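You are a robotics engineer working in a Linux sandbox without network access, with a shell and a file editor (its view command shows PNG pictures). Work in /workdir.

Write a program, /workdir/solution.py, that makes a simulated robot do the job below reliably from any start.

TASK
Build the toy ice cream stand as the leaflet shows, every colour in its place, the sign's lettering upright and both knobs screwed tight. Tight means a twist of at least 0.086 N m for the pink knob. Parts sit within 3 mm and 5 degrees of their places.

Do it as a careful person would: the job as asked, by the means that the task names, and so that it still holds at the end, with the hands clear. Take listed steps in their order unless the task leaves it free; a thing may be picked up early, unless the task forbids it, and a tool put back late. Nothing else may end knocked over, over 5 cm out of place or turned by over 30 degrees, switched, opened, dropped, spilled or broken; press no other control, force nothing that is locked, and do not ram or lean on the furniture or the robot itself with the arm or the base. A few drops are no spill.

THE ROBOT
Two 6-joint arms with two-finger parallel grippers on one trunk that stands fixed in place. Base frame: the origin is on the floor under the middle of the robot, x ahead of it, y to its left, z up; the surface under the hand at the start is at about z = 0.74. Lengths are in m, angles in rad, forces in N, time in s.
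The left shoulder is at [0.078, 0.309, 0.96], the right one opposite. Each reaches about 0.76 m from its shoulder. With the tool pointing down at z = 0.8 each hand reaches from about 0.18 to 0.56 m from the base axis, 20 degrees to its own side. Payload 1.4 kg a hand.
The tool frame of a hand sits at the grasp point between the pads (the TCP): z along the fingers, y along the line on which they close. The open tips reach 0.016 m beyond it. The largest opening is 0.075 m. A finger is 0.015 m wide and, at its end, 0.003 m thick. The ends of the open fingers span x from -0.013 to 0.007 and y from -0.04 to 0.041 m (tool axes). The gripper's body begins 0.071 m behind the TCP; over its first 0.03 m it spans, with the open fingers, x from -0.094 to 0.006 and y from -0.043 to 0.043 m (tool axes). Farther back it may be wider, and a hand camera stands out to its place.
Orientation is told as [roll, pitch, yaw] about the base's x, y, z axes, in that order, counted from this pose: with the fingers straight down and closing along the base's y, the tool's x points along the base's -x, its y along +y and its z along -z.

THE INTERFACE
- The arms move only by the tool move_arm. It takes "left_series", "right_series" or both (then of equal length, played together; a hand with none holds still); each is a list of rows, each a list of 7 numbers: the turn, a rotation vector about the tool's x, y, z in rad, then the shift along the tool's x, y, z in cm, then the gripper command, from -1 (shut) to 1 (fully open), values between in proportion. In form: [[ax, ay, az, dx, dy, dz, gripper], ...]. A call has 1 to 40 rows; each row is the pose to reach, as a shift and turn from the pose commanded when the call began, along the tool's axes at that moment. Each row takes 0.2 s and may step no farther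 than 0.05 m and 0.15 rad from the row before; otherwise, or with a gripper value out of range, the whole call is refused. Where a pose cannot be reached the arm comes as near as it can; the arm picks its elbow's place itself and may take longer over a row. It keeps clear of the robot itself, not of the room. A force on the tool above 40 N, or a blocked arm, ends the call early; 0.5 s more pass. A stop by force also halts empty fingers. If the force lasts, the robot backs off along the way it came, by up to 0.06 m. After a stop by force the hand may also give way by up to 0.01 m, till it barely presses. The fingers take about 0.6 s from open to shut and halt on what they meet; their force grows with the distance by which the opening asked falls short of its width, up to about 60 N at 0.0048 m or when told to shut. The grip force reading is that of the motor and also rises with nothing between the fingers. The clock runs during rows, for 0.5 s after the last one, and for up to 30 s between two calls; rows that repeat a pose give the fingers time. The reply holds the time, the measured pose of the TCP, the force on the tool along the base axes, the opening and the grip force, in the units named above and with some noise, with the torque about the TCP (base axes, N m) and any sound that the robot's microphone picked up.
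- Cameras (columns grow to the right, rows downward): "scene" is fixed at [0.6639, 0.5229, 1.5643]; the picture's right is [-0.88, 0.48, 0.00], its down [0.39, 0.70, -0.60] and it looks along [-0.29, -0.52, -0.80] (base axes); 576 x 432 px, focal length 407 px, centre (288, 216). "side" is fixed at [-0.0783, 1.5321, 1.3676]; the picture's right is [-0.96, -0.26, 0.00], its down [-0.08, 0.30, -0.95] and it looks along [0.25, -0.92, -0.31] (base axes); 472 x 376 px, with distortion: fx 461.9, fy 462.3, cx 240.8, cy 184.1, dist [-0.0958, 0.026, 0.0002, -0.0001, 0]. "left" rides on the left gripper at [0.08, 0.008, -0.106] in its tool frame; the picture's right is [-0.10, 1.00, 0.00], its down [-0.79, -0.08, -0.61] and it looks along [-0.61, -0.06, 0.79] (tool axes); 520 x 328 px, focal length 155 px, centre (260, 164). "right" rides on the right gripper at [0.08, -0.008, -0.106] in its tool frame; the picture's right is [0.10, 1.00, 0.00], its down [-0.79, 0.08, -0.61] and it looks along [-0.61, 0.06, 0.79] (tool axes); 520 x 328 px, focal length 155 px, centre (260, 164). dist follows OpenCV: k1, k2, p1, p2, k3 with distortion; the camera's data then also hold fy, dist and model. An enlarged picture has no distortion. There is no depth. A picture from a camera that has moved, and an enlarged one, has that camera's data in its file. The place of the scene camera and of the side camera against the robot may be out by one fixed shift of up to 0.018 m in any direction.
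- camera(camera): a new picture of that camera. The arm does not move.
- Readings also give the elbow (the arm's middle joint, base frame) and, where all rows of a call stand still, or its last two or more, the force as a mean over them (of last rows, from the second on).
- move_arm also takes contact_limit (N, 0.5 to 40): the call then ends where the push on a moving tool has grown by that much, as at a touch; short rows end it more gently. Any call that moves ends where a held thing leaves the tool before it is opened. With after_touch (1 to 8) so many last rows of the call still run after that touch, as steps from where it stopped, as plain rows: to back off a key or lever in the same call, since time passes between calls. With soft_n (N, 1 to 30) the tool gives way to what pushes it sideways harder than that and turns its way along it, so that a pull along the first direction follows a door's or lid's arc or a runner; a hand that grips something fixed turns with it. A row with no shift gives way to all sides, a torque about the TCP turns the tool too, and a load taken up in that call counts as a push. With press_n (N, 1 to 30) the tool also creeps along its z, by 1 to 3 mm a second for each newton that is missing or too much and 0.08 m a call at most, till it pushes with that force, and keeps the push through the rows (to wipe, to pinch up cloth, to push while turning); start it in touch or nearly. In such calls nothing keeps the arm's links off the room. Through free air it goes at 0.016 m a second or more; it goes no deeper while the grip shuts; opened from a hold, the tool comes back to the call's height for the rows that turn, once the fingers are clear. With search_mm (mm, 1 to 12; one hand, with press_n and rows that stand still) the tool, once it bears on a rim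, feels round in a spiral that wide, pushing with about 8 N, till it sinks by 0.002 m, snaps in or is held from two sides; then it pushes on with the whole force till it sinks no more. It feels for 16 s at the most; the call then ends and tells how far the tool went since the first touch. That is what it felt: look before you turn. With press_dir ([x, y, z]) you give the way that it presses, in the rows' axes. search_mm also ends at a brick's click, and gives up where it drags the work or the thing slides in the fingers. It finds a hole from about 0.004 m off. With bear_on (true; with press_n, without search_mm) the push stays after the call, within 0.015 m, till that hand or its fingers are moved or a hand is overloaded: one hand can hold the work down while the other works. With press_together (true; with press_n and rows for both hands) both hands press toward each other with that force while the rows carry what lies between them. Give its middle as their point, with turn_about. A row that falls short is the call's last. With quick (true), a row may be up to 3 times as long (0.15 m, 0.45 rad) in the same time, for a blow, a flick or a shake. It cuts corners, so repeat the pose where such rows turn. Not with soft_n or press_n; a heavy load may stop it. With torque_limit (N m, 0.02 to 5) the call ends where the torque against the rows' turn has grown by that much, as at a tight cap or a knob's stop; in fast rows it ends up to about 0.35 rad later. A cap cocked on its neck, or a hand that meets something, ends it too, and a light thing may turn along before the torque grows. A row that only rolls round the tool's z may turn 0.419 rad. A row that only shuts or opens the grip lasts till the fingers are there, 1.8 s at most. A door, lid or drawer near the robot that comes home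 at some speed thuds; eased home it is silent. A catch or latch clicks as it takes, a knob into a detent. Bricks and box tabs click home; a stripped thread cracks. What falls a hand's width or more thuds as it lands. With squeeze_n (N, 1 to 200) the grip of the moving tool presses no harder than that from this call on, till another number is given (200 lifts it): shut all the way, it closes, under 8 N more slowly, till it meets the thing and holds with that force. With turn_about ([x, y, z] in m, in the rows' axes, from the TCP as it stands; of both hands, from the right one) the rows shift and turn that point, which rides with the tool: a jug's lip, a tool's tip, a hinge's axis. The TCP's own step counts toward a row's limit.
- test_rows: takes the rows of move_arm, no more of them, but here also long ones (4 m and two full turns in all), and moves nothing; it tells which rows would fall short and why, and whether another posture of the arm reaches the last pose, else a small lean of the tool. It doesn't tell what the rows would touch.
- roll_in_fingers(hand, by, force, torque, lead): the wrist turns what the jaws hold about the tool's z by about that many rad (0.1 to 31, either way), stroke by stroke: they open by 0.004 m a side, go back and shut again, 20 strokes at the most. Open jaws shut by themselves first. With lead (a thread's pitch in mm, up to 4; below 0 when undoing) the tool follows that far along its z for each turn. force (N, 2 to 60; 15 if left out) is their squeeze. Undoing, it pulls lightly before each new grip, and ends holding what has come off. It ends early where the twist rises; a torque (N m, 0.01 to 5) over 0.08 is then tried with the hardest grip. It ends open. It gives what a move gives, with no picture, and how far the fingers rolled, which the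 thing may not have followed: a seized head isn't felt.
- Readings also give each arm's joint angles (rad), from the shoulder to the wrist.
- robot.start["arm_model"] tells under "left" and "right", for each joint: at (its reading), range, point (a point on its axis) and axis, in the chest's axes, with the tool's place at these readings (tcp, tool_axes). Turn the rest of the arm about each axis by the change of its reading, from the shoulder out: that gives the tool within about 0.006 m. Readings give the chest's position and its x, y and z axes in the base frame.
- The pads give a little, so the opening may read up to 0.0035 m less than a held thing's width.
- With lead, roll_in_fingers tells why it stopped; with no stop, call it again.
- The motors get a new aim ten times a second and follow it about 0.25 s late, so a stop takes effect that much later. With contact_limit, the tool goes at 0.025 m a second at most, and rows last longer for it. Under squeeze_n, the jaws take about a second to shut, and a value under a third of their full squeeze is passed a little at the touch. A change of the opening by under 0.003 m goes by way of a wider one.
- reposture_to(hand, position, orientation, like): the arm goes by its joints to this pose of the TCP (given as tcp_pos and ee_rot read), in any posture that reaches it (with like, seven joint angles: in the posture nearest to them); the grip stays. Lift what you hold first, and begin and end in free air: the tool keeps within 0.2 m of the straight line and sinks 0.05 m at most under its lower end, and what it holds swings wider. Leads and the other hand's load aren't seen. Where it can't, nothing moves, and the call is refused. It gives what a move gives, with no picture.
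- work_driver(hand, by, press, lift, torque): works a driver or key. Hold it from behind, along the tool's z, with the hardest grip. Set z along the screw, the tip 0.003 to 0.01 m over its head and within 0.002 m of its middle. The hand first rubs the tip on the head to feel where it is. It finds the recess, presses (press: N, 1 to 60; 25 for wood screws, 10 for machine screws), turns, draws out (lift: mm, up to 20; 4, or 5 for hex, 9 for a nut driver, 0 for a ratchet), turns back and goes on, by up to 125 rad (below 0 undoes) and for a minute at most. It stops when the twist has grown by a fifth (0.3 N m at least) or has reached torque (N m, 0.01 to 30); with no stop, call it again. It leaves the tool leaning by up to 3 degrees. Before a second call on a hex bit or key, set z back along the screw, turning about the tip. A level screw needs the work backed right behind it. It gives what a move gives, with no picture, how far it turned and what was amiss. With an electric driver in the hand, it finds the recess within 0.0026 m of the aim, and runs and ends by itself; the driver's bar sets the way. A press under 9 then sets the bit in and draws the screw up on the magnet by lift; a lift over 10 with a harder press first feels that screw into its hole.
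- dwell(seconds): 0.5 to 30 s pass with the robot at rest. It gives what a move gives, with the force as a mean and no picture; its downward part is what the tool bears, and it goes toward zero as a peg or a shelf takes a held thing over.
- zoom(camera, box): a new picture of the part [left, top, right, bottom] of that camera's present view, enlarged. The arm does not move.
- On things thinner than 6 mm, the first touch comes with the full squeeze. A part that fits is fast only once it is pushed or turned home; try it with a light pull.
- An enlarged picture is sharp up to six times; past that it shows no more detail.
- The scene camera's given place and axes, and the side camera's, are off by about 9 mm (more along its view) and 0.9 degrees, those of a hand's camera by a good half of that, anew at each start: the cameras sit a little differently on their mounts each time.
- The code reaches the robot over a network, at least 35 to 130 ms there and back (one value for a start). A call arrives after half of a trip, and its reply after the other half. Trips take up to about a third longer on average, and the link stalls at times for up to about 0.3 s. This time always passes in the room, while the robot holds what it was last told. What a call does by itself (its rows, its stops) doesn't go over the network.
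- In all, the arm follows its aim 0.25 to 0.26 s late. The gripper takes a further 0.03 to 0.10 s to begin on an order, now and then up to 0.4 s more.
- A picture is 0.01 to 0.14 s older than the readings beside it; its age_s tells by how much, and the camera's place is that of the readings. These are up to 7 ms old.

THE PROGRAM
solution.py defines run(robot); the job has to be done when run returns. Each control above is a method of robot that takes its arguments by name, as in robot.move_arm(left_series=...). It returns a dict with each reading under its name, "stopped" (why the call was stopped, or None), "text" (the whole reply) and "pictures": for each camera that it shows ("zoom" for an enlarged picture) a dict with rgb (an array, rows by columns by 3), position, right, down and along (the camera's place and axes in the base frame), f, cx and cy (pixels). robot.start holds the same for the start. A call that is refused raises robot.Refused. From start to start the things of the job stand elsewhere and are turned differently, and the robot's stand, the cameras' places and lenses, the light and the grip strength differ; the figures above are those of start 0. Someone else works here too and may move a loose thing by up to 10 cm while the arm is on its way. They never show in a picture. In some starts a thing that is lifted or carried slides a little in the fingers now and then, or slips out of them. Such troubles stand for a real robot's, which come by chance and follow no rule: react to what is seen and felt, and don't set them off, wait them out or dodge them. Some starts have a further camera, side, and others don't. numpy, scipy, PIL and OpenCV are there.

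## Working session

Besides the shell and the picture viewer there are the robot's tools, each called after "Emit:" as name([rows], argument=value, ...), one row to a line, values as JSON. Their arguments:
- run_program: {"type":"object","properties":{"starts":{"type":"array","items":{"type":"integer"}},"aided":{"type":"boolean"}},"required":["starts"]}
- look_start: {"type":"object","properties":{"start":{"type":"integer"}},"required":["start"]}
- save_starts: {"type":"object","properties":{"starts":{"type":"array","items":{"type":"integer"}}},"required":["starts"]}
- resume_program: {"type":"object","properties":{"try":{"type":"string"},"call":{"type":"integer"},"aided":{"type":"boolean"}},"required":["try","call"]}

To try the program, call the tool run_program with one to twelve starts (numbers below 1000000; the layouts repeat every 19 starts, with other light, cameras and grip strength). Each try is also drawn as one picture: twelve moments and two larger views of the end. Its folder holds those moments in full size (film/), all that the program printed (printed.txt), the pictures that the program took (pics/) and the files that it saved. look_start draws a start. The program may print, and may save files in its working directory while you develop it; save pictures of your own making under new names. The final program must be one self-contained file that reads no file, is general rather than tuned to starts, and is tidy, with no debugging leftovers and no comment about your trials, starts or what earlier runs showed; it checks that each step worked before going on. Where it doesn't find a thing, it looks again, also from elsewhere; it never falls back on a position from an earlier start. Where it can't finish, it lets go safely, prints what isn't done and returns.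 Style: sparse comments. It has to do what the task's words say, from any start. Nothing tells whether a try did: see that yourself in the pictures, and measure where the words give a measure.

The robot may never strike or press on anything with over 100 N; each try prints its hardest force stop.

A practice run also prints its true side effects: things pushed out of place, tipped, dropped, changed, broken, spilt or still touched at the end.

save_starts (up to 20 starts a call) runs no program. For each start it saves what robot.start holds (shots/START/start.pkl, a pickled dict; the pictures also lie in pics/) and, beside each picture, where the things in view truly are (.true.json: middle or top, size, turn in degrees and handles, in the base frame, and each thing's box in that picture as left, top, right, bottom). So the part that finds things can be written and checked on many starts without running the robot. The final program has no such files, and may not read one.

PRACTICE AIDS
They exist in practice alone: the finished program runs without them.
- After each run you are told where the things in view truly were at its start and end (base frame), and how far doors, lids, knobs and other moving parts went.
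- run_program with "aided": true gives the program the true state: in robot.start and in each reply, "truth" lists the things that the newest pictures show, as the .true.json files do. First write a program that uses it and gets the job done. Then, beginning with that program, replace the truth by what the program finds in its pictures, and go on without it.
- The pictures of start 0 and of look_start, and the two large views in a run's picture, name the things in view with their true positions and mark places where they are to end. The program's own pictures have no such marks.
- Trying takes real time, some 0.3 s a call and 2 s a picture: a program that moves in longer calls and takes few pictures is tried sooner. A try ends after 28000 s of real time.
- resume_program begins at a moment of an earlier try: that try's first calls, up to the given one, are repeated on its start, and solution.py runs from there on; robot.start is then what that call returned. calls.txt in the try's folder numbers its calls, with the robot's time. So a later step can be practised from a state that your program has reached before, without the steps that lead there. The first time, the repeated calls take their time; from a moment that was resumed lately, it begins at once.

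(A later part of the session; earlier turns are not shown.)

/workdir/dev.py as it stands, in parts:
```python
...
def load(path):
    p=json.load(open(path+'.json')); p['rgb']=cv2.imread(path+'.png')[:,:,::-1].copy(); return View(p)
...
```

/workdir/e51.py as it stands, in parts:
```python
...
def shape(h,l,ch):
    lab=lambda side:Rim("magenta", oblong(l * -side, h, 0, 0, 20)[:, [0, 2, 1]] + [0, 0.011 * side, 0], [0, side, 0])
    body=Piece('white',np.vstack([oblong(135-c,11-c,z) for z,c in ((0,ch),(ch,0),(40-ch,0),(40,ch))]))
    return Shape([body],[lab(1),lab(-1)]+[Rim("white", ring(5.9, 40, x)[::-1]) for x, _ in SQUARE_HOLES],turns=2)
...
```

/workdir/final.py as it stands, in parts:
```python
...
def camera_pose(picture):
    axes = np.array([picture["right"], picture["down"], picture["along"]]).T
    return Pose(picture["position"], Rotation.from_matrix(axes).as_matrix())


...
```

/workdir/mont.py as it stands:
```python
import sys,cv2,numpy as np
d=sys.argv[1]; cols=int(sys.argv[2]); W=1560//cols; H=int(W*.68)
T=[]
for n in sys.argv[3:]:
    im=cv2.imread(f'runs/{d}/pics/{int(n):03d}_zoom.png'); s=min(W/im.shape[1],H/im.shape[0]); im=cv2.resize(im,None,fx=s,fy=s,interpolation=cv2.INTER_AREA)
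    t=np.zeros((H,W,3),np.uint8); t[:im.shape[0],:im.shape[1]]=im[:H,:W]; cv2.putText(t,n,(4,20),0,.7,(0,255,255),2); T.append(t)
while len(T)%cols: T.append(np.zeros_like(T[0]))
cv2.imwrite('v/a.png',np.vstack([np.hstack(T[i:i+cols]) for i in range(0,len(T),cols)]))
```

View /workdir/v/a.png

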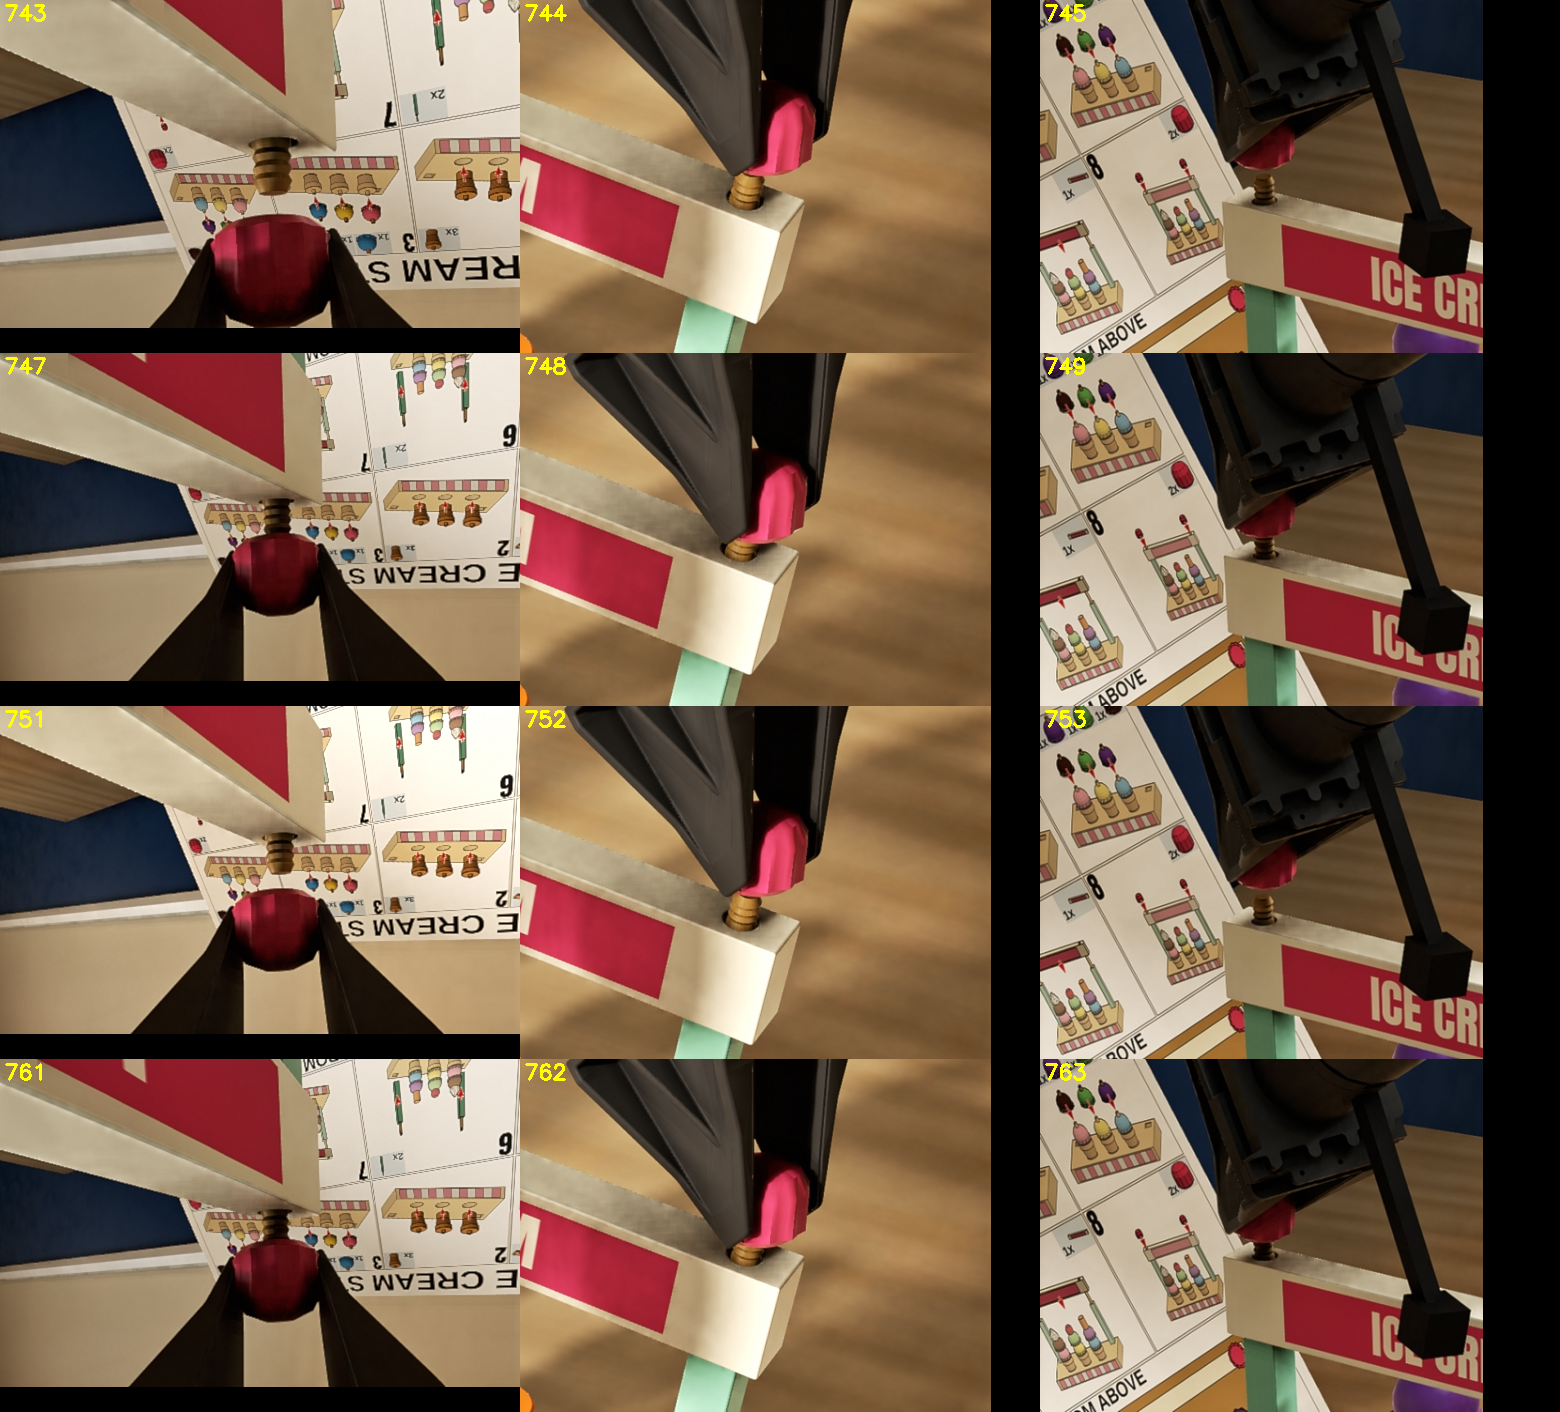

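```bash
cd /workdir; cat > mont2.py <<'E'
import sys,cv2,numpy as np,json
d='035_start2018'
rows=[]
for n in (733,737,747,761,775,789,803,818):
    pass
T=[]
for n in (747,761,775,789,803,818):
    r=[]
    for k,(cx,cy,h) in enumerate(((277,195,75),(225,175,90),(228,178,65))):
        im=cv2.imread(f'runs/{d}/pics/{n+k:03d}_zoom.png'); H,W=im.shape[:2]
        s=(1,432/353,376/353)[k]; cx,cy,h=int(cx*s),int(cy*s),int(h*s)
        t=cv2.resize(im[cy-h:cy+h,cx-h:cx+h],(260,260),interpolation=cv2.INTER_CUBIC); t=np.uint8(255*(t/255)**0.7); cv2.putText(t,str(n+k),(4,20),0,.6,(0,255,255),2); r.append(t)
    T.append(np.vstack(r))
    for m in (n-4,n,n+4):
        j=json.load(open(f'runs/{d}/pics/{m:03d}_zoom.json')); print(m,np.round(j['position'],4),np.round(j['along'],3))
cv2.imwrite('v/a.png',np.hstack(T))
E
python3 mont2.py; cat runs/035_start2018/pics/747_zoom.json
```

```text
743 [0.4774 0.1136 0.9952] [ 0.851 -0.508  0.135]
747 [0.4788 0.1128 0.9852] [ 0.846 -0.51   0.157]
751 [0.4766 0.1132 0.9942] [ 0.848 -0.511  0.143]
757 [0.4766 0.1154 0.9996] [ 0.847 -0.512  0.144]
761 [0.4779 0.1158 0.984 ] [ 0.845 -0.511  0.155]
765 [0.4774 0.1165 0.9923] [ 0.847 -0.512  0.146]
771 [0.4787 0.1169 0.9965] [ 0.848 -0.509  0.147]
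775 [0.4827 0.1143 0.9839] [ 0.84  -0.515  0.168]
779 [0.4809 0.1154 0.9923] [ 0.843 -0.516  0.153]
785 [0.4789 0.1149 0.9917] [ 0.848 -0.505  0.159]
789 [0.4797 0.1117 0.981 ] [ 0.832 -0.523  0.183]
793 [0.4766 0.114  0.9875] [ 0.839 -0.52   0.162]
799 [0.4781 0.1143 0.9933] [ 0.844 -0.506  0.179]
803 [0.4809 0.1149 0.9804] [ 0.842 -0.503  0.197]
807 [0.4805 0.115  0.9901] [ 0.843 -0.504  0.187]
814 [0.4799 0.1149 0.9981] [ 0.845 -0.501  0.188]
818 [0.481  0.1104 0.9793] [ 0.834 -0.512  0.205]
822 [0.4777 0.1109 0.9868] [ 0.84  -0.512  0.179]
{"position": [0.4788, 0.1128, 0.9852], "right": [0.5177, 0.8556, -0.009], "down": [-0.13, 0.089, 0.9875], "along": [0.8456, -0.51, 0.1573], "f": 349.7, "cx": 278.1, "cy": 244.3, "age_s": 0.025}
```

View /workdir/v/a.png

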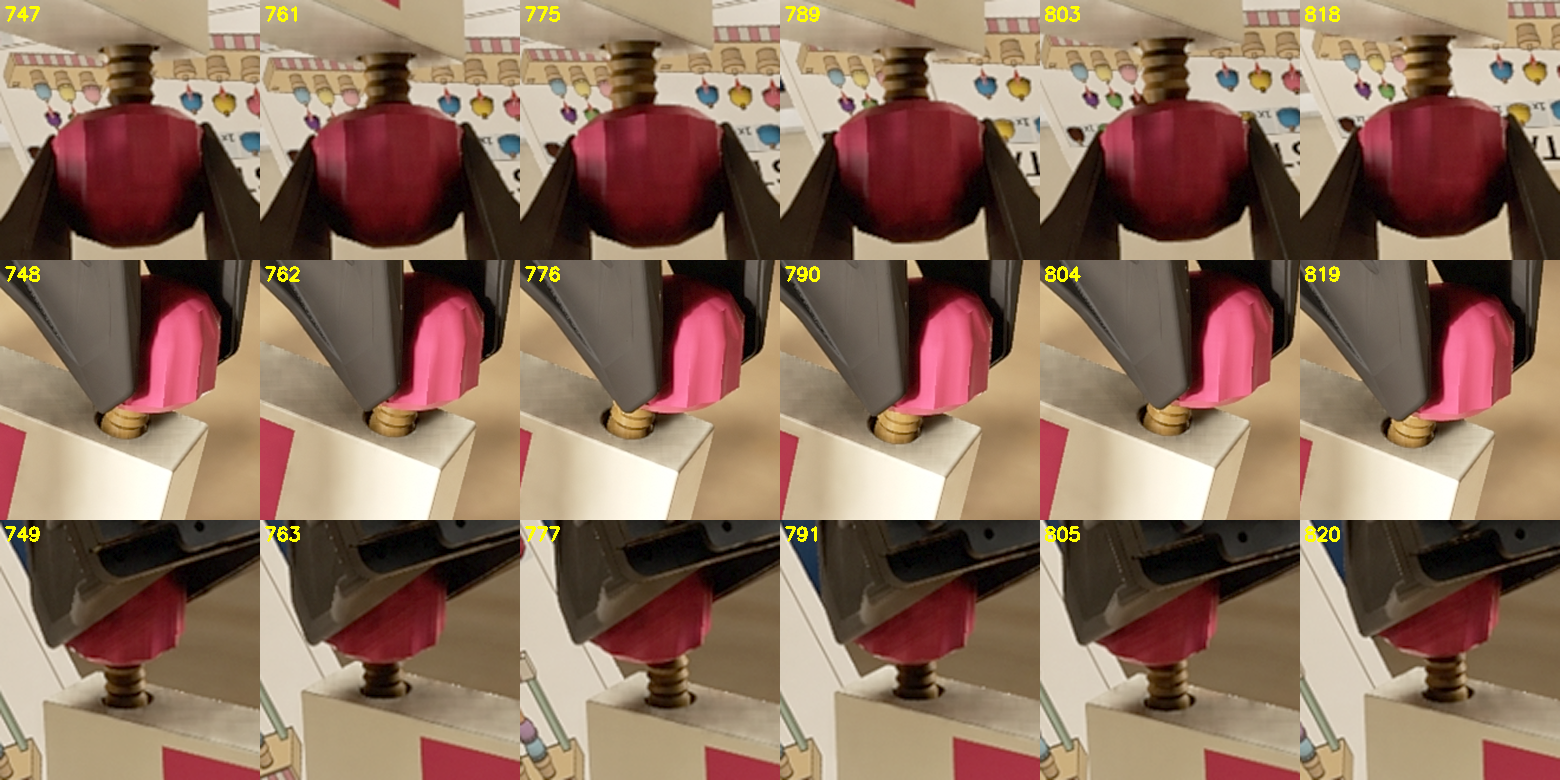

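```bash
cd /workdir; cat src/c_view.py
```

```text
# ---------------------------------------------------------------- pictures and outlines

def camera_pose(picture):
    axes = np.array([picture["right"], picture["down"], picture["along"]]).T
    return Pose(picture["position"], Rotation.from_matrix(axes).as_matrix())


def to_hsv(rgb):
    return cv2.cvtColor(np.float32(rgb / 255).reshape(-1, 1, 3), cv2.COLOR_RGB2HSV).reshape(rgb.shape)


def likeness(hsv, limits):
    """How well colours fit their limits, from 0 to 1."""
    hue, stray, pale, deep, dark, bright = np.moveaxis(np.asarray(limits, np.float32), -1, 0)
    h, s, v = np.moveaxis(hsv, -1, 0)
    off = np.maximum.reduce([(abs(wrap(h - hue, 360)) - stray) / (2 + 0.3 * stray), (pale - s) / 0.06,
                             (s - deep) / 0.06, (dark - v) / (0.01 + 0.25 * dark), (v - bright) / 0.15])
    return np.exp(-np.maximum(off, 0) ** 2)


def in_shade(limits):
    """The limits of colours in the hand's shadow, where white takes on the tint of the table."""
    return limits * [1, 1, 1, 1, 0.4, 1] + [0, 0, 0, 0.2, 0, 0] * (limits[:, 2:3] == 0)


def as_deep(a, b):
    """Near 0 where one colour is clearly paler than the other, as the table is beside a cone."""
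    return np.clip(1.25 - abs(a[..., 1] - b[..., 1]) / 0.08, 0, 1)


class View:
    """A picture, the frame of its camera, and the robot's solids that may hide things in it."""

    def __init__(self, picture, frame, screens=list):
        self.rgb = picture["rgb"]  #dbg
        self.frame, self.screens = frame, screens
        self.f, self.centre = picture["f"], np.array([picture["cx"], picture["cy"]]) - 0.5
        self.soft = cv2.GaussianBlur(np.float32(picture["rgb"]), (0, 0), 0.7)
        self.size = np.array(self.soft.shape[1::-1])

    def frozen(self):
        """Keeps it true after the arms have moved on."""
        self.frame, self.screens = Frame(self.frame.pose), self.screens().copy
        return self

    def pixels(self, points):
        pose = self.frame.pose
        q = (np.asarray(points) - pose.p) @ pose.R
        return self.f * q[..., :2] / np.maximum(q[..., 2:], 1e-3) + self.centre

    def scale(self, points):
        """Pixels to the metre at these points."""
        pose = self.frame.pose
        return self.f / np.maximum((points - pose.p) @ pose.R[:, 2], 1e-3)

    def inside(self, pixels, margin=0):
        return ((pixels >= margin) & (pixels <= self.size - 1 - margin)).all(-1)

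    def sample(self, pixels):
        u = np.float32(pixels).reshape(len(pixels), -1, 2)
        found = cv2.remap(self.soft, u, None, cv2.INTER_LINEAR, borderMode=cv2.BORDER_REPLICATE)
        return found.reshape(pixels.shape[:-1] + (3,))

    def lookup(self, mask, pixels):
        u = np.int32(np.clip(pixels + 0.5, 0, self.size - 1))
        return self.inside(pixels) & mask[u[..., 1], u[..., 0]]

    def hidden(self, points, solids, owner=None, colours=None):
        """Which points lie behind a solid or, given their colours, in front of one of the same colour."""
        eye, covered = self.frame.pose.p, np.zeros(len(points), bool)
        rays = unit(points - eye)
        for piece, pose, whose in solids:
            near = ~covered & (norm(np.cross(pose(piece.centre) - eye, rays), axis=1) < piece.radius + 0.01)
            if near.any():
                back = pose.inv()
                t = piece.crossing(back(eye), back(points[near]), -0.0002 if whose is owner else 3 * piece.rough)
                covered[near] = t < (0.999 if colours is None else np.where(colours[near] == piece.colour, 1.5, 0.999))
        return covered


def along(view, loop, gap):
    """Evenly spaced points on a loop: the side that each lies on, and how far along it."""
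    u = view.pixels(loop)
    length = np.minimum(norm(np.roll(u, -1, 0) - u, axis=1), 1500)
    ends = np.r_[0, np.cumsum(length)]
    n = int(np.clip(ends[-1] / gap, 6, 140))
    return np.interp((np.arange(n) + 0.5) / n * ends[-1], ends, np.arange(len(ends)))


def on_loop(view, loop, marks):
    """The points at these marks, and the picture's normals to the right of the loop."""
    k = marks.astype(int) % len(loop)
    side = np.roll(loop, -1, 0)[k] - loop[k]
    points = loop[k] + side * (marks % 1)[:, None]
    t = unit(view.pixels(points + 1e-3 * side) - view.pixels(points))
    return points, np.c_[-t[:, 1], t[:, 0]]


class Outline:
    """The edge points of a thing that a view should show, with normals that point out of its colour."""

    def __init__(self, view, thing, solids=(), gap=5.0, whole=False):
        pose, eye, parts = thing.pose, view.frame.pose.p, []
        for piece in (piece for piece in thing.shape.pieces if piece.colour):
            vertices = pose(piece.vertices)
            loop = vertices[cv2.convexHull(np.float32(view.pixels(vertices)), clockwise=True, returnPoints=False)[:, 0]]
            points, normals = on_loop(view, loop, along(view, loop, gap))
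            own = [solid for solid in thing.solids() if solid[0] is not piece]
            shown = ~view.hidden(points, own, thing, np.full(len(points), piece.colour))
            parts.append((points[shown], normals[shown], piece.colour, piece.rough, False))
        for rim in thing.shape.rims:
            loop = pose(rim.loop)
            if unit(eye - loop[0]) @ pose.R @ rim.normal > 0.15:
                marks = along(view, loop, gap)
                points, normals = on_loop(view, loop, marks)
                if rim.sunken is not None:
                    deeper = on_loop(view, pose(rim.sunken), marks)[0]
                    seen = ((view.pixels(deeper) - view.pixels(points)) * normals).sum(1) > 0
                    points[seen] = deeper[seen]
                parts.append((points, normals, rim.colour, 0.0001, True))
        points, normals = (np.vstack([part[k] for part in parts]) for k in (0, 1))
        colours, rough, rims = (np.concatenate([np.full(len(part[0]), part[k]) for part in parts]) for k in (2, 3, 4))
        keep = (whole | view.inside(view.pixels(points), 4)) & (view.scale(points) < view.f / 0.02)
        others = [solid for solid in [*solids, *view.screens()] if solid[2] is not thing and not whole]
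        keep[keep] = ~view.hidden(points[keep], others, thing, colours[keep])
        self.view, self.thing, self.share = view, thing, keep.mean()
        self.points, self.normals, self.rough, self.rims = points[keep], normals[keep], rough[keep], rims[keep]
        self.limits = np.array([COLOURS[c] for c in colours[keep]]).reshape(-1, 6)
        self.pixels, self.scale = view.pixels(self.points), view.scale(self.points)

    def slopes(self, frame):
        """How far each point moves along its normal as a frame that carries it shifts and turns."""
        camera, pose = self.view.frame.pose, frame.pose
        lean = ((self.pixels - self.view.centre) * self.normals).sum(1) / self.view.f
        g = (np.c_[self.normals, -lean] * self.scale[:, None]) @ camera.R.T
        return np.c_[g @ pose.R, np.cross(self.points - pose.p, g) @ pose.R]

    def trace(self, reach, choices=5):
        """The likeliest edges within reach of each point, as offsets along its normal and their merits."""
        s = np.arange(-np.ceil(reach.max()) - 5, np.ceil(reach.max()) + 5.1, 0.7)
        line = self.pixels[:, None] + s[None, :, None] * self.normals[:, None]
        across = np.c_[-self.normals[:, 1], self.normals[:, 0]][:, None]
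        colour = sum(self.view.sample(line + k * across) for k in (-1, 0, 1)) / 3
        change = np.gradient(colour, s, axis=1)
        grey = change.mean(2, keepdims=True)
        strength = np.sqrt(grey[..., 0] ** 2 + 1.5 * ((change - grey) ** 2).sum(2))
        hsv = to_hsv(colour)
        like = likeness(hsv, self.limits[:, None])
        inner = np.maximum(like, 0.7 * likeness(hsv, in_shade(self.limits)[:, None]))
        inner = np.maximum(np.roll(inner, 3, 1), np.roll(inner, 5, 1))
        outer = np.minimum(np.roll(like, -3, 1), np.roll(like, -5, 1))
        outer = outer * as_deep(np.roll(hsv, -4, 1), np.roll(hsv, 4, 1))
        darker = self.rims[:, None] & (grey[..., 0] < 0)
        contrast = strength ** 2 / (strength ** 2 + 4 + 30 * hsv[..., 2])
        merit = contrast * (0.15 + 0.85 * inner) * (1 - 0.75 * outer * ~darker)
        before, after = np.roll(strength, 1, 1), np.roll(strength, -1, 1)
        merit *= (strength > before) & (strength >= after) & (abs(s) <= reach[:, None]) & self.view.inside(line, 1)
        peak = s + 0.35 * (before - after) / np.minimum(before + after - 2 * strength, -1e-6)
        best = np.argsort(-merit * np.exp(-0.5 * (s / reach[:, None]) ** 2), 1)[:, :choices]
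        return np.take_along_axis(peak, best, 1), np.take_along_axis(merit, best, 1)

    def slide(self, offsets, merits, reach, blur):
        """The shift of the whole outline that puts most of it on edges, and its mean merit there."""
        steps = np.linspace(-reach, reach, 2 * int(np.clip(reach / np.median(blur), 1, 10)) + 1)
        shifts = np.stack(np.meshgrid(steps, steps), -1).reshape(-1, 2)
        k = slice(None, None, 1 + len(offsets) // 120)
        miss = np.float32((offsets[k] - (shifts @ self.normals[k].T)[..., None]) / blur[k, None])
        score = (merits[k] / (1 + miss ** 2)).max(2).mean(1) * (1 - 0.1 * (shifts ** 2).sum(1) / reach ** 2)
        return shifts[score.argmax()], score.max()


def uncertain(views, things):
    """The uncertain frames that carry these views and things."""
    frames = [frame for item in [view.frame for view in views] + list(things) for frame in item.line()]
    return [frame for frame in dict.fromkeys(frames) if frame.cov is not None]


def fit(views, things, solids=list, rounds=5, start=None, search=1.0):
    """Refines all uncertain frames of the views and things together, maybe from given starting poses.

    Returns, for each view and thing, the number of edge points looked for and the share that was found.
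    """
    frames, pairs = uncertain(views, things), list(product(views, things))
    n = 6 * len(frames)
    prior = np.diag(np.r_[np.zeros(n), np.full(len(pairs), 1 / 0.3 ** 2)])
    for k, frame in enumerate(frames):
        prior[6 * k:6 * k + 6, 6 * k:6 * k + 6] = np.linalg.inv(frame.cov)
    origin, x, wide = [f.local for f in frames], np.zeros(len(prior)), np.linalg.inv(prior)
    information, report = prior, {}
    for frame, pose in (start or {}).items():
        k, change = frames.index(frame), frame.local.inv() * pose
        x[6 * k:6 * k + 6], frame.local = np.r_[change.p, vec(change.R)], pose
    for turn in range(rounds):
        around, rows, report = solids(), [], {pair: (0, 0.0) for pair in pairs}
        for k, (view, thing) in enumerate(pairs):
            outline = Outline(view, thing, around)
            if len(outline.points) < 4:
                continue
            J = np.zeros((len(outline.points), len(x)))
            for i, frame in enumerate(frames):
                sign = (frame in thing.line()) - (frame in view.frame.line())
                if sign:
                    J[:, 6 * i:6 * i + 6] = sign * outline.slopes(frame)
            J[:, n + k] = 1
            noise = np.hypot(0.45, outline.rough * outline.scale)
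            doubt = np.sqrt(((J @ wide) * J).sum(1)) * (search * 0.45 ** turn if turn < rounds - 1 else 0)
            reach, guess = np.minimum(3 * (doubt + noise) + 1.5, 70), np.zeros(len(J))
            offsets, merits = outline.trace(reach)
            if np.median(doubt) > 2.5:
                doubt = np.minimum(doubt, 25) / 2.5
                guess = outline.normals @ outline.slide(offsets, merits, np.median(reach), noise + doubt / 2)[0]
            rows.append((J, offsets - x[n + k], merits, noise, doubt, guess, np.full(len(J), k)))
        if not rows:
            break
        J, offsets, merits, noise, doubt, guess, owner = (np.concatenate(column) for column in zip(*rows))
        for cool in (1, 0.7, 0.5, 0.35, 0.25, 0.15, 0.1):
            sd = np.hypot(1.5 * noise, doubt * cool)[:, None]
            weights = merits * np.exp(-0.5 * ((offsets - guess[:, None]) / sd) ** 2)
            total = weights.sum(1) + 1e-9
            trust = total / (total + 0.12)
            w = trust / (4 * noise ** 2 + (doubt * cool) ** 2)
            information = prior + J.T @ (J * w[:, None])
            step = np.linalg.solve(information, J.T @ (w * (weights * offsets).sum(1) / total) - prior @ x)
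            guess = J @ step
        x = x + step
        for k, frame in enumerate(frames):
            frame.local = origin[k] * Pose(x[6 * k:6 * k + 3], mat(x[6 * k + 3:6 * k + 6]))
        report.update({pairs[k]: ((owner == k).sum(), (trust[owner == k] > 0.5).mean()) for k in set(owner)})
    cov = np.linalg.inv(information)
    for k, frame in enumerate(frames):
        frame.cov = cov[6 * k:6 * k + 6, 6 * k:6 * k + 6]
    return report


def share_found(report, item):
    """The share of the outlines of a thing, or in a view, that a fit found; undecided where little shows."""
    count, share = np.array([(0, 0)] + [result for pair, result in report.items() if item in pair]).T
    return (count @ share + 1.75) / (count.sum() + 5)


def firm_fit(views, things, solids, hand):
    """Fits anew from other places of the hand while its view, the first, does not bear the fit out."""
    frames, tries = uncertain(views, things), []

    def restore(state):
        for frame, (local, cov) in zip(frames, state):
            frame.local, frame.cov = local, cov

    before = [(frame.local, frame.cov) for frame in frames]
    for shift in np.vstack([np.zeros(3), np.eye(3), -np.eye(3)]) * 0.004:
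        restore(before)
        report = fit(views, things, solids, start={hand: hand.local * Pose(shift)})
        shares = [share_found(report, view) for view in views]
        tries.append((shares[0] + np.mean(shares) + 0.2 * (not tries), report, [(f.local, f.cov) for f in frames]))
        if len(tries) > 1 or shares[0] < 0.65: say("  firm", shift, np.round(shares, 2))  #dbg
        if shares[0] > 0.65 + 0.15 * shift.any() or sum(report[views[0], thing][0] for thing in things) < 12:
            break
    _, report, after = max(tries, key=lambda tried: tried[0])
    restore(after)
    return report
```

```bash
cd /workdir; for d in runs/02[89]_* runs/03[0-4]_*; do [ -f $d/dbg.txt ] || continue; echo "== $d"; awk '/choose knob/{p=1} /confirm|TROUBLE/{p=0} p' $d/dbg.txt | grep -E "choose|  aim|  down|  gap" | sed -E 's/^\[[0-9]+ [0-9]+\]//; s/ +/ /g; s/lean 0.00//' | awk '/choose/{printf "\n%s %s %s", $3,$5,$6; next} /aim/{next} {printf " |%s", $0}' | cut -c1-420; echo; done | grep -v '^$' | head -90
```

```text
== runs/028_start38
== runs/028_start42
left tilt 20 | down [ 0.6 0.4 -0.8 -0.9 -6.7 -2.3] [ 1.6 -0.1 4.1] | gap 8.7
left tilt 45 | down [ 0.4 -0.1 -0.9 -3. -2.9 -1.5] [ 3.8 -0.5 2.2] | gap 8.8
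== runs/028_start47
left tilt 25 | down [-1.3 -0.2 -0.2 -7.1 -3.3 -0.6] [ 1.6 -0.2 4.5] | gap 8.6
== runs/028_start50
left tilt 40 | down [-0.2 -0.3 -1.9 -5. 5.5 -6.1] [ 2.7 -1.4 2.9] | gap 9.1
left tilt 40 | down [ 0.3 -1.3 0.2 -7. 0.1 -5.1] [-2.5 0.1 4.2]
right tilt 45 | down [ 0.7 -1.3 -1.1 0.1 -6.3 -1.1] [4.7 3. 2.9] | gap 8.7
== runs/028_start51
== runs/028_start55
left tilt 25 | down [ 2.2 -1.2 -1.2 1.4 -7.6 -4.5] [ 1.7 -1.7 2.2] | gap 8.6
right tilt 40 | down [ 1.3 -1.5 0.1 -0.8 -11.3 4.2] [2. 3.2 6.1] | gap 10.0
== runs/030_start2015
right tilt 40 | down [ 0.6 0.9 -0.4 0.7 -0.4 5.8] [-3.1 0.6 4.5]
left tilt 30 | down [-3.3 0.1 -0.8 -8.2 -0.7 -2. ] [-3.2 1. 1.1] | gap 8.7
right tilt 30 | down [ 0.3 0.3 0.3 3.7 -3.9 -0.4] [2.3 1.2 3.8] | gap 9.4
== runs/030_start2016
== runs/030_start2019
left tilt 35 | down [-2.3 -0.3 -0.7 -1.9 2.4 -1. ] [0.8 0.6 1.6] | gap 8.8
right tilt 45 | down [-1.4 -1.7 0.7 -3.8 2.6 6.6] [4.5 4.5 2.5] | gap 9.6
== runs/030_start2021
== runs/030_start2024
left tilt 25 | down [ 1.2 1.2 -0.7 1.5 -6.3 2.6] [ 1. -1.7 3.2] | gap 10.1
left tilt 40 | down [ 2. 0.2 0. -5.4 -19.3 1.9] [ 1.6 -0.2 3.6] | gap 10.4
== runs/030_start2030
== runs/031_start2014
left tilt 20 | down [ 1.2 -0.7 0.3 5.8 -2.4 8.5] [ 0.9 -0.5 4.4] | gap 8.8
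left tilt 35 | down [ -2.6 -0.8 1.2 -12.6 0.6 -3.2] [ 4.9 -5.7 3.7] | gap 9.4
right tilt 30 | down [ 0.2 0.5 -0.2 6.3 -3.9 6.5] [4.5 0.6 5.1] | gap 8.8
== runs/031_start2017
left tilt 50 | down [ 1.2 -2. 2.7 -16. -25.6 -1. ] [5.4 0.3 3.7] | gap 11.7 | gap 20.9 | down [-0.8 -3.5 0.2 -7.9 -1.3 -1.7] [1.9 0.9 4.3] | gap 8.7
right tilt 20 | down [-1.9 1.3 0. 3.7 -9.5 -0.5] [1.5 0.2 2.3] | gap 8.6
== runs/031_start2022
left tilt 30 | down [ 0.1 -0.8 1.1 -5.4 -2.7 -2.1] [2.5 0.6 2.9] | gap 9.1
right tilt 30 | down [ 0.1 -0.5 0.4 3. -3.6 -1.6] [1.9 1.2 2.9] | gap 9.3
== runs/031_start2028
right tilt 35 | down [ 2.7 4.4 1.4 13.2 -11.6 -3.3] [-0.4 -2. 7.7]
left tilt 35 | down [-1. 0.8 -0.1 -1.6 -5.2 -2.4] [ 5.8 -2.4 3.4] | gap 8.4
right tilt 25 | down [-0.2 -1.6 -0. -6. -2.7 4.2] [0.7 1.5 2.1] | gap 8.4
== runs/031_start2032
left tilt 25 | down [-1.9 1. -0.2 -3.4 1. 1.3] [ 0.7 -0.4 4.4] | gap 8.2
right tilt 50 | down [ 2.4 1.5 -0.6 11.3 -9.3 6.4] [ 0.9 -0.1 2.8] | gap 9.4
== runs/031_start2049
== runs/032_start2020
left tilt 35 | down [ 0.1 0.1 -0.3 -7.9 -6.2 -0.7] [ 3.1 -5.6 4.4] | gap 8.9
left tilt 30 | down [ 1.5 -0.6 -1.3 0.1 -12.9 -1.1] [ 0.3 -0.9 4.9] | gap 8.6
== runs/032_start2023
right tilt 30 | down [ 2. 0.9 0.4 4.9 -2.7 -2.7] [1.7 3.2 0.9]
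left tilt 30 | down [-0.9 -0.3 -1.5 -3.1 -0.9 -2.3] [-0.6 1.1 1.5] | gap 8.7
right tilt 30 | down [ 0.2 0. -0.6 1.2 -3. 0.9] [0.4 0.8 2.6] | gap 8.6
== runs/032_start2025
left tilt 35 | down [-0.7 0.7 0.2 -2.8 -5.8 -2.3] [ 2.6 -1.5 2.6] | gap 9.1
left tilt 30 | down [ 2.3 -0.3 -0.1 -1.3 -11.8 1.8] [ 4.4 -0.8 4.3] | gap 9.0
== runs/032_start2027
== runs/032_start2029
right tilt 30 | down [ 0.7 -1.2 0.5 4.2 -1.4 -0.7] [5.3 4.2 4.3] | gap 8.7
right tilt 50 | down [ 2.2 0.7 1.3 8.4 -11.7 -1.2] [ 0.5 -0.1 2.6] | gap 8.8
== runs/032_start2068
left tilt 20 | down [-1.9 0.8 -1.9 0.9 9.9 6.8] [-0.3 0.4 4.2]
left tilt 30 | down [ 0.3 0.6 -0.1 -1.7 -6.4 1.1] [-0.2 0. -0.8] | gap 9.2
left tilt 50 | down [ 3.6 -1.9 3.2 -16.6 -18.9 6.6] [-0.3 0.3 1.4] | gap 13.2 | gap 14.2 | down [ 0.4 0.5 2.5 -3.7 -7.9 2. ] [1.1 0.4 1.3] | gap 13.1 | gap 14.0 | down [ 3.9 -1.3 3.1 -10.2 -17. 2.7] [ 0.8 -0.7 1.2] | gap 12.7 | gap 16.6 | down [ 7.1 -4. 5.1 -21.1 -31.3 10.3] [-0.1 0.3 3. ] | gap 14.0 | gap 15.1 | down [ 0.7 0.4 -0.8 2.1 -7.9 -0.8] [0.7 0.3 3.6] | gap 11.1 | gap 9.1
== runs/033_start2026
== runs/033_start2031
left tilt 25 | down [-1.1 -0.1 -0.7 -1.2 -3.2 -0.2] [ 0.8 -0.8 2.8] | gap 8.9
right tilt 45 | down [ 3.4 -0.4 0.1 6.7 -15. 5.9] [1.5 1.1 2.9] | gap 8.8
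== runs/033_start2033
left tilt 20 | down [-0.9 -0.3 -0.2 -3.2 -6.3 -1.8] [ 1.3 -1.3 3.7] | gap 8.6
left tilt 35 | down [-0.6 0.6 -0.1 0.5 0.9 0.7] [ 0.6 -2.6 3.2] | gap 9.0
== runs/033_start2034
right tilt 40 | down [ 2.5 0.3 0.4 1.4 -11.3 0.7] [-0.4 0. 4.3]
left tilt 30 | down [ 0.9 -4. -0.3 -12.7 -2. -2.5] [-0.7 0.5 2. ] | gap 8.8
right tilt 30 | down [-0.3 -0.6 -0. -2.6 -4.1 0.1] [3.2 0.3 4.3] | gap 8.9
== runs/033_start2035
left tilt 25 | down [-0.1 0.3 -0.2 -2.5 -3.7 -1.3] [1.7 0.8 4.3] | gap 8.5
right tilt 5
right tilt 10
left tilt 50 | down [ 0.3 1.4 0.2 -10.5 -8.6 0.7] [ 4.3 -5.8 3.2] | gap 8.7
== runs/033_start2038
left tilt 35 | down [ 1.8 -0.9 -0.3 -5.2 -7.8 2.9] [ 2.4 -0.6 2.7] | gap 9.4
right tilt 45 | down [ 2.3 0.2 -0.2 15.1 -7.9 3.5] [1.7 0.8 1.2] | gap 8.9
== runs/033_start2040
left tilt 30 | down [-0.1 -0. -0.4 -5.3 -5. 0.7] [ 0.9 -1.8 2.9] | gap 8.8
right tilt 25 | down [ 1.2 0.8 0.1 -0.1 -1.1 1.5] [2.7 1.6 4.6] | gap 8.8
== runs/033_start2046
left tilt 25 | down [ 1.2 -2. -0.4 -1.2 -8.4 1.2] [ 1.9 -2.5 4.9] | gap 8.7
left tilt 40 | down [ 1.6 -1.5 -0.2 -0.7 -10.6 0.4] [ 1.6 -1.2 3.5] | gap 8.9
== runs/034_start2026
```

```bash
cd /workdir; cat runs/035_start2047/printed.txt; python3 - <<'E'
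import json,glob,numpy as np
for f in sorted(glob.glob('runs/035_start2047/pics/*_zoom.json')):
    n=int(f.split('/')[-1][:3]); j=json.load(open(f))
    if n>470 and j['position'][2]<1.25: print(n,np.round(j['position'],2),int(j['f']),end=' | ')
E
```

```text
Trouble: stopped in row 1 (right hand): the held thing left the tool; the commanded pose is now the measured one
Trouble: the pink is not where it was
Trouble: the fingers did not get to the toffee
Trouble: the toffee does not go in
Trouble: no place to set the toffee down
Trouble: no place to set the toffee down
Trouble: no place to set the toffee down
Trouble: no place to set the toffee down
Trouble: no place to set the toffee down
Trouble: no place to set the toffee down
Trouble: no place to set the toffee down
Trouble: no place to set the toffee down
Not done: toffee, post, post, sign, knob, knob.
472 [ 0.31 -0.32  0.86] 384 | 477 [ 0.37 -0.04  0.98] 418 | 478 [ 0.37 -0.04  0.98] 257 | 480 [ 0.61 -0.87  1.23] 2455 | 483 [ 0.36 -0.03  0.96] 512 | 485 [ 0.61 -0.87  1.23] 2456 | 490 [ 0.36 -0.03  0.98] 487 | 492 [ 0.61 -0.87  1.23] 2459 | 495 [0.3  0.36 0.89] 402 | 497 [ 0.61 -0.87  1.23] 2449 | 499 [0.3  0.36 0.86] 402 | 506 [0.39 0.07 0.98] 418 | 507 [0.39 0.07 0.98] 331 | 509 [ 0.61 -0.87  1.23] 2455 | 511 [0.39 0.08 0.96] 547 | 513 [ 0.61 -0.87  1.23] 2458 | 518 [0.38 0.07 0.98] 534 | 520 [ 0.61 -0.87  1.23] 2458 | 524 [0.36 0.03 0.89] 331 | 526 [ 0.61 -0.87  1.23] 2452 | 528 [0.36 0.02 0.86] 329 | 533 [ 0.32 -0.16  0.98] 423 | 534 [ 0.32 -0.16  0.98] 303 | 536 [ 0.61 -0.87  1.23] 2455 | 538 [ 0.32 -0.16  0.96] 457 | 540 [ 0.61 -0.87  1.23] 2455 | 546 [ 0.32 -0.16  0.97] 487 | 548 [ 0.61 -0.87  1.23] 2458 | 551 [0.39 0.28 0.88] 362 | 553 [ 0.61 -0.87  1.23] 2452 | 555 [0.38 0.28 0.85] 363 | 560 [0.37 0.11 1.01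] 429 | 561 [0.37 0.11 1.01] 345 | 563 [ 0.61 -0.87  1.23] 2449 | 565 [0.37 0.12 0.99] 528 | 567 [ 0.61 -0.87  1.23] 2482 | 573 [0.37 0.12 1.01] 509 | 575 [ 0.61 -0.87  1.23] 2485 | 579 [ 0.49 -0.2   0.87] 342 | 581 [ 0.61 -0.87  1.23] 2439 | 583 [ 0.49 -0.2   0.85] 342 | 589 [ 0.34 -0.11  1.  ] 474 | 590 [ 0.34 -0.11  1.  ] 372 | 592 [ 0.61 -0.87  1.23] 2453 | 594 [ 0.35 -0.1   0.99] 515 | 596 [ 0.61 -0.87  1.23] 2453 | 601 [ 0.35 -0.11  1.  ] 487 | 603 [ 0.61 -0.87  1.23] 2455 | 605 [ 0.4  -0.34  0.88] 347 | 606 [ 0.61 -0.87  1.23] 2446 | 608 [ 0.4  -0.34  0.86] 348 | 628 [ 0.61 -0.87  1.23] 392 | 629 [ 0.61 -0.87  1.23] 1029 | 630 [ 0.61 -0.87  1.23] 1109 | 631 [ 0.61 -0.87  1.23] 1451 | 632 [ 0.61 -0.87  1.23] 1790 | 633 [ 0.61 -0.87  1.23] 2122 | 634 [ 0.61 -0.87  1.23] 910 | 635 [ 0.61 -0.87  1.23] 1254 | 636 [ 0.61 -0.87  1.23] 1602 | 637 [ 0.61 -0.87  1.23] 1939 | 638 [ 0.61 -0.87  1.23] 2269 | 639 [ 0.61 -0.87  1.23] 878 | 640 [ 0.61 -0.87  1.23] 1223 | 641 [ 0.61 -0.87  1.23] 1569 | 642 [ 0.61 -0.87  1.23] 1898 | 643 [ 0.61 -0.87  1.23] 2222 | 645 [0.17 0.29 1.12] 731 | 646 [0.17 0.29 1.12] 154 | 647 [0.17 0.29 1.12] 359 | 648 [0.17 0.29 1.12] 349 | 649 [0.17 0.29 1.12] 363 | 650 [0.17 0.29 1.12] 539 | 651 [0.17 0.29 1.12] 457 | 653 [0.25 0.19 1.11] 650 | 654 [0.25 0.19 1.11] 154 | 655 [0.25 0.19 1.11] 336 | 656 [0.25 0.19 1.11] 292 | 657 [0.25 0.19 1.11] 437 | 658 [0.25 0.19 1.11] 331 | 659 [0.25 0.19 1.11] 378 | 662 [0.32 0.28 1.1 ] 422 | 663 [0.32 0.28 1.1 ] 154 | 664 [0.32 0.28 1.1 ] 408 | 665 [0.32 0.28 1.1 ] 377 | 666 [0.32 0.28 1.1 ] 373 | 667 [0.32 0.28 1.1 ] 618 | 668 [0.32 0.28 1.1 ] 611 | 671 [ 0.16 -0.36  1.11] 731 | 672 [ 0.16 -0.36  1.11] 154 | 673 [ 0.16 -0.36  1.11] 381 | 674 [ 0.16 -0.36  1.11] 333 | 675 [ 0.16 -0.36  1.11] 384 | 676 [ 0.16 -0.36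  1.11] 465 | 677 [ 0.16 -0.36  1.11] 554 | 679 [ 0.24 -0.11  1.11] 487 | 680 [ 0.24 -0.11  1.11] 154 | 681 [ 0.24 -0.11  1.11] 258 | 682 [ 0.24 -0.11  1.11] 309 | 683 [ 0.24 -0.11  1.11] 394 | 684 [ 0.24 -0.11  1.11] 352 | 685 [ 0.24 -0.11  1.11] 415 | 686 [ 0.24 -0.11  1.11] 483 | 688 [ 0.35 -0.34  1.11] 439 | 689 [ 0.35 -0.34  1.11] 154 | 690 [ 0.35 -0.34  1.11] 357 | 691 [ 0.35 -0.34  1.11] 316 | 692 [ 0.35 -0.34  1.11] 465 | 693 [ 0.35 -0.34  1.11] 595 | 694 [ 0.35 -0.34  1.11] 574 | 698 [ 0.45 -0.26  0.95] 410 | 699 [ 0.61 -0.87  1.23] 2390 | 701 [ 0.45 -0.25  0.92] 418 | 706 [ 0.24 -0.18  0.8 ] 399 | 707 [ 0.24 -0.18  0.8 ] 412 | 709 [ 0.61 -0.87  1.23] 2421 | 711 [ 0.24 -0.18  0.78] 492 | 713 [ 0.61 -0.87  1.23] 2421 | 717 [ 0.24 -0.19  0.81] 378 | 719 [ 0.61 -0.87  1.23] 2421 | 722 [ 0.29 -0.25  0.93] 386 | 724 [ 0.61 -0.87  1.23] 2395 | 726 [ 0.29 -0.25  0.9 ] 381 | 731 [ 0.29 -0.1   0.88] 357 | 732 [ 0.29 -0.1   0.88] 154 | 734 [ 0.61 -0.87  1.23] 2456 | 736 [ 0.3  -0.1   0.86] 539 | 738 [ 0.61 -0.87  1.23] 2455 | 742 [ 0.3  -0.1   0.86] 515 | 744 [ 0.61 -0.87  1.23] 2455 | 748 [ 0.3  -0.1   0.86] 525 | 750 [ 0.61 -0.87  1.23] 2455 | 754 [ 0.3  -0.09  0.86] 522 | 756 [ 0.61 -0.87  1.23] 2455 | 761 [ 0.3  -0.09  0.86] 512 | 763 [ 0.61 -0.87  1.23] 2455 | 767 [ 0.3  -0.1   0.86] 512 | 769 [ 0.61 -0.87  1.23] 2455 | 773 [ 0.3  -0.09  0.86] 502 | 775 [ 0.61 -0.87  1.23] 2455 | 779 [ 0.3  -0.1   0.86] 517 | 781 [ 0.61 -0.87  1.23] 2455 | 
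```

View /workdir/runs/035_start2047/film.png

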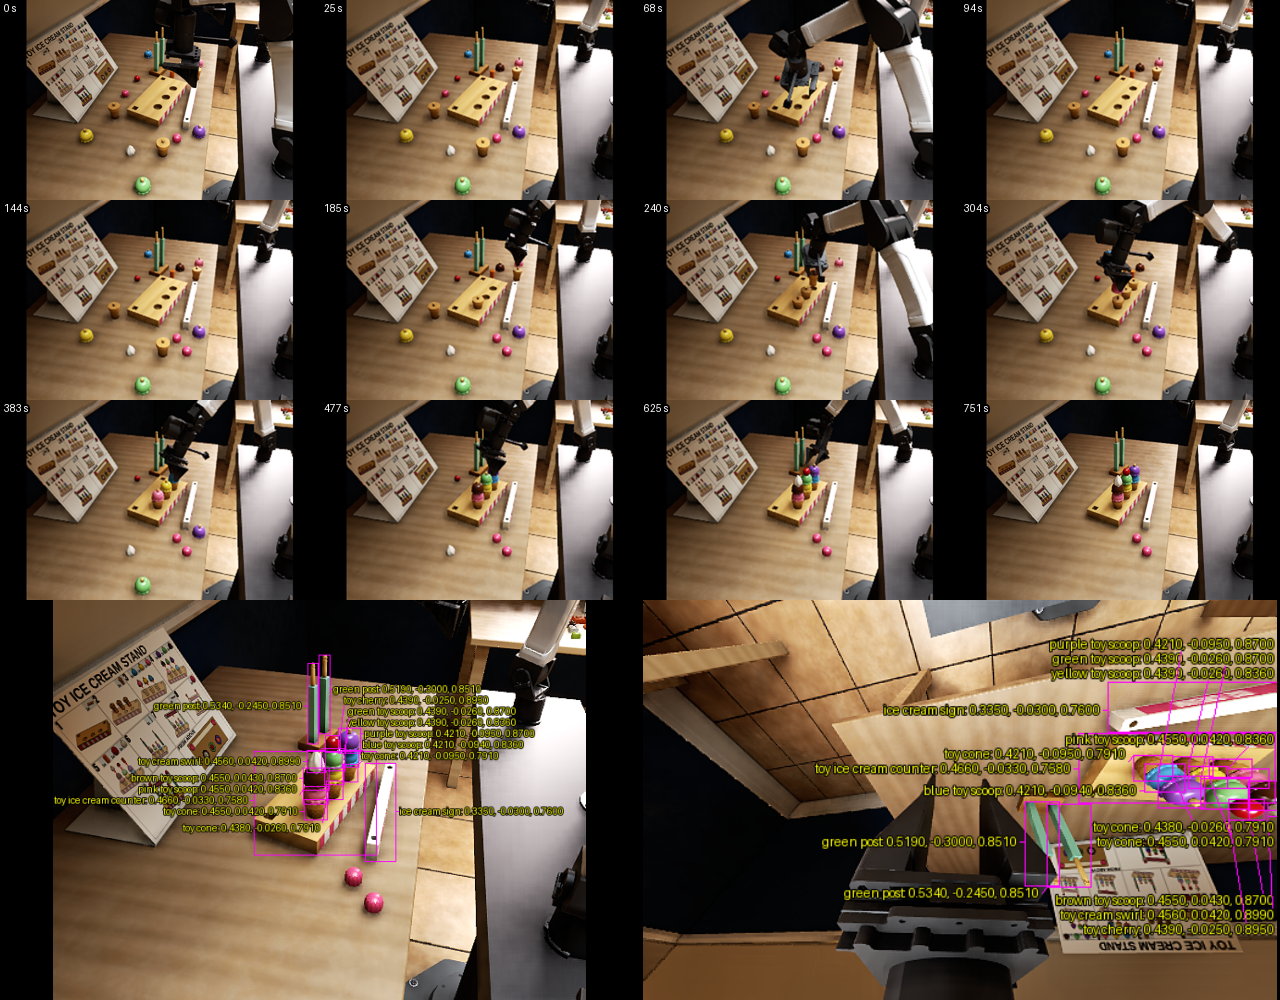

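```bash
cd /workdir; python3 mont.py 035_start2047 4 605 606 608 698 699 701 711 713 717 726 736 738; sed -n 565,600p runs/035_start2047/calls.txt | awk '{printf "%s:%s:%s ", $1,$2,$4}'; ls runs/035_start2047/pics | grep -v zoom | head
```

```text
565:548.8:zoom 566:554.4:move_arm 567:554.4:zoom 568:554.5:zoom 569:556.3:move_arm 570:556.4:zoom 571:558.1:move_arm 572:562.5:move_arm 573:562.6:zoom 574:562.6:zoom 575:562.7:zoom 576:562.8:zoom 577:562.9:zoom 578:563.0:zoom 579:563.0:zoom 580:563.1:zoom 581:563.2:zoom 582:563.3:zoom 583:563.4:zoom 584:563.4:zoom 585:563.5:zoom 586:563.6:zoom 587:563.7:zoom 588:563.8:zoom 589:563.9:zoom 590:564.0:zoom 591:564.0:zoom 592:564.1:zoom 593:564.2:zoom 594:564.3:zoom 595:564.3:zoom 596:564.4:zoom 597:564.5:zoom 598:564.6:zoom 599:564.6:zoom 600:564.7:zoom 000_left.json
000_left.png
000_right.json
000_right.png
000_scene.json
000_scene.png
000_side.json
000_side.png
```

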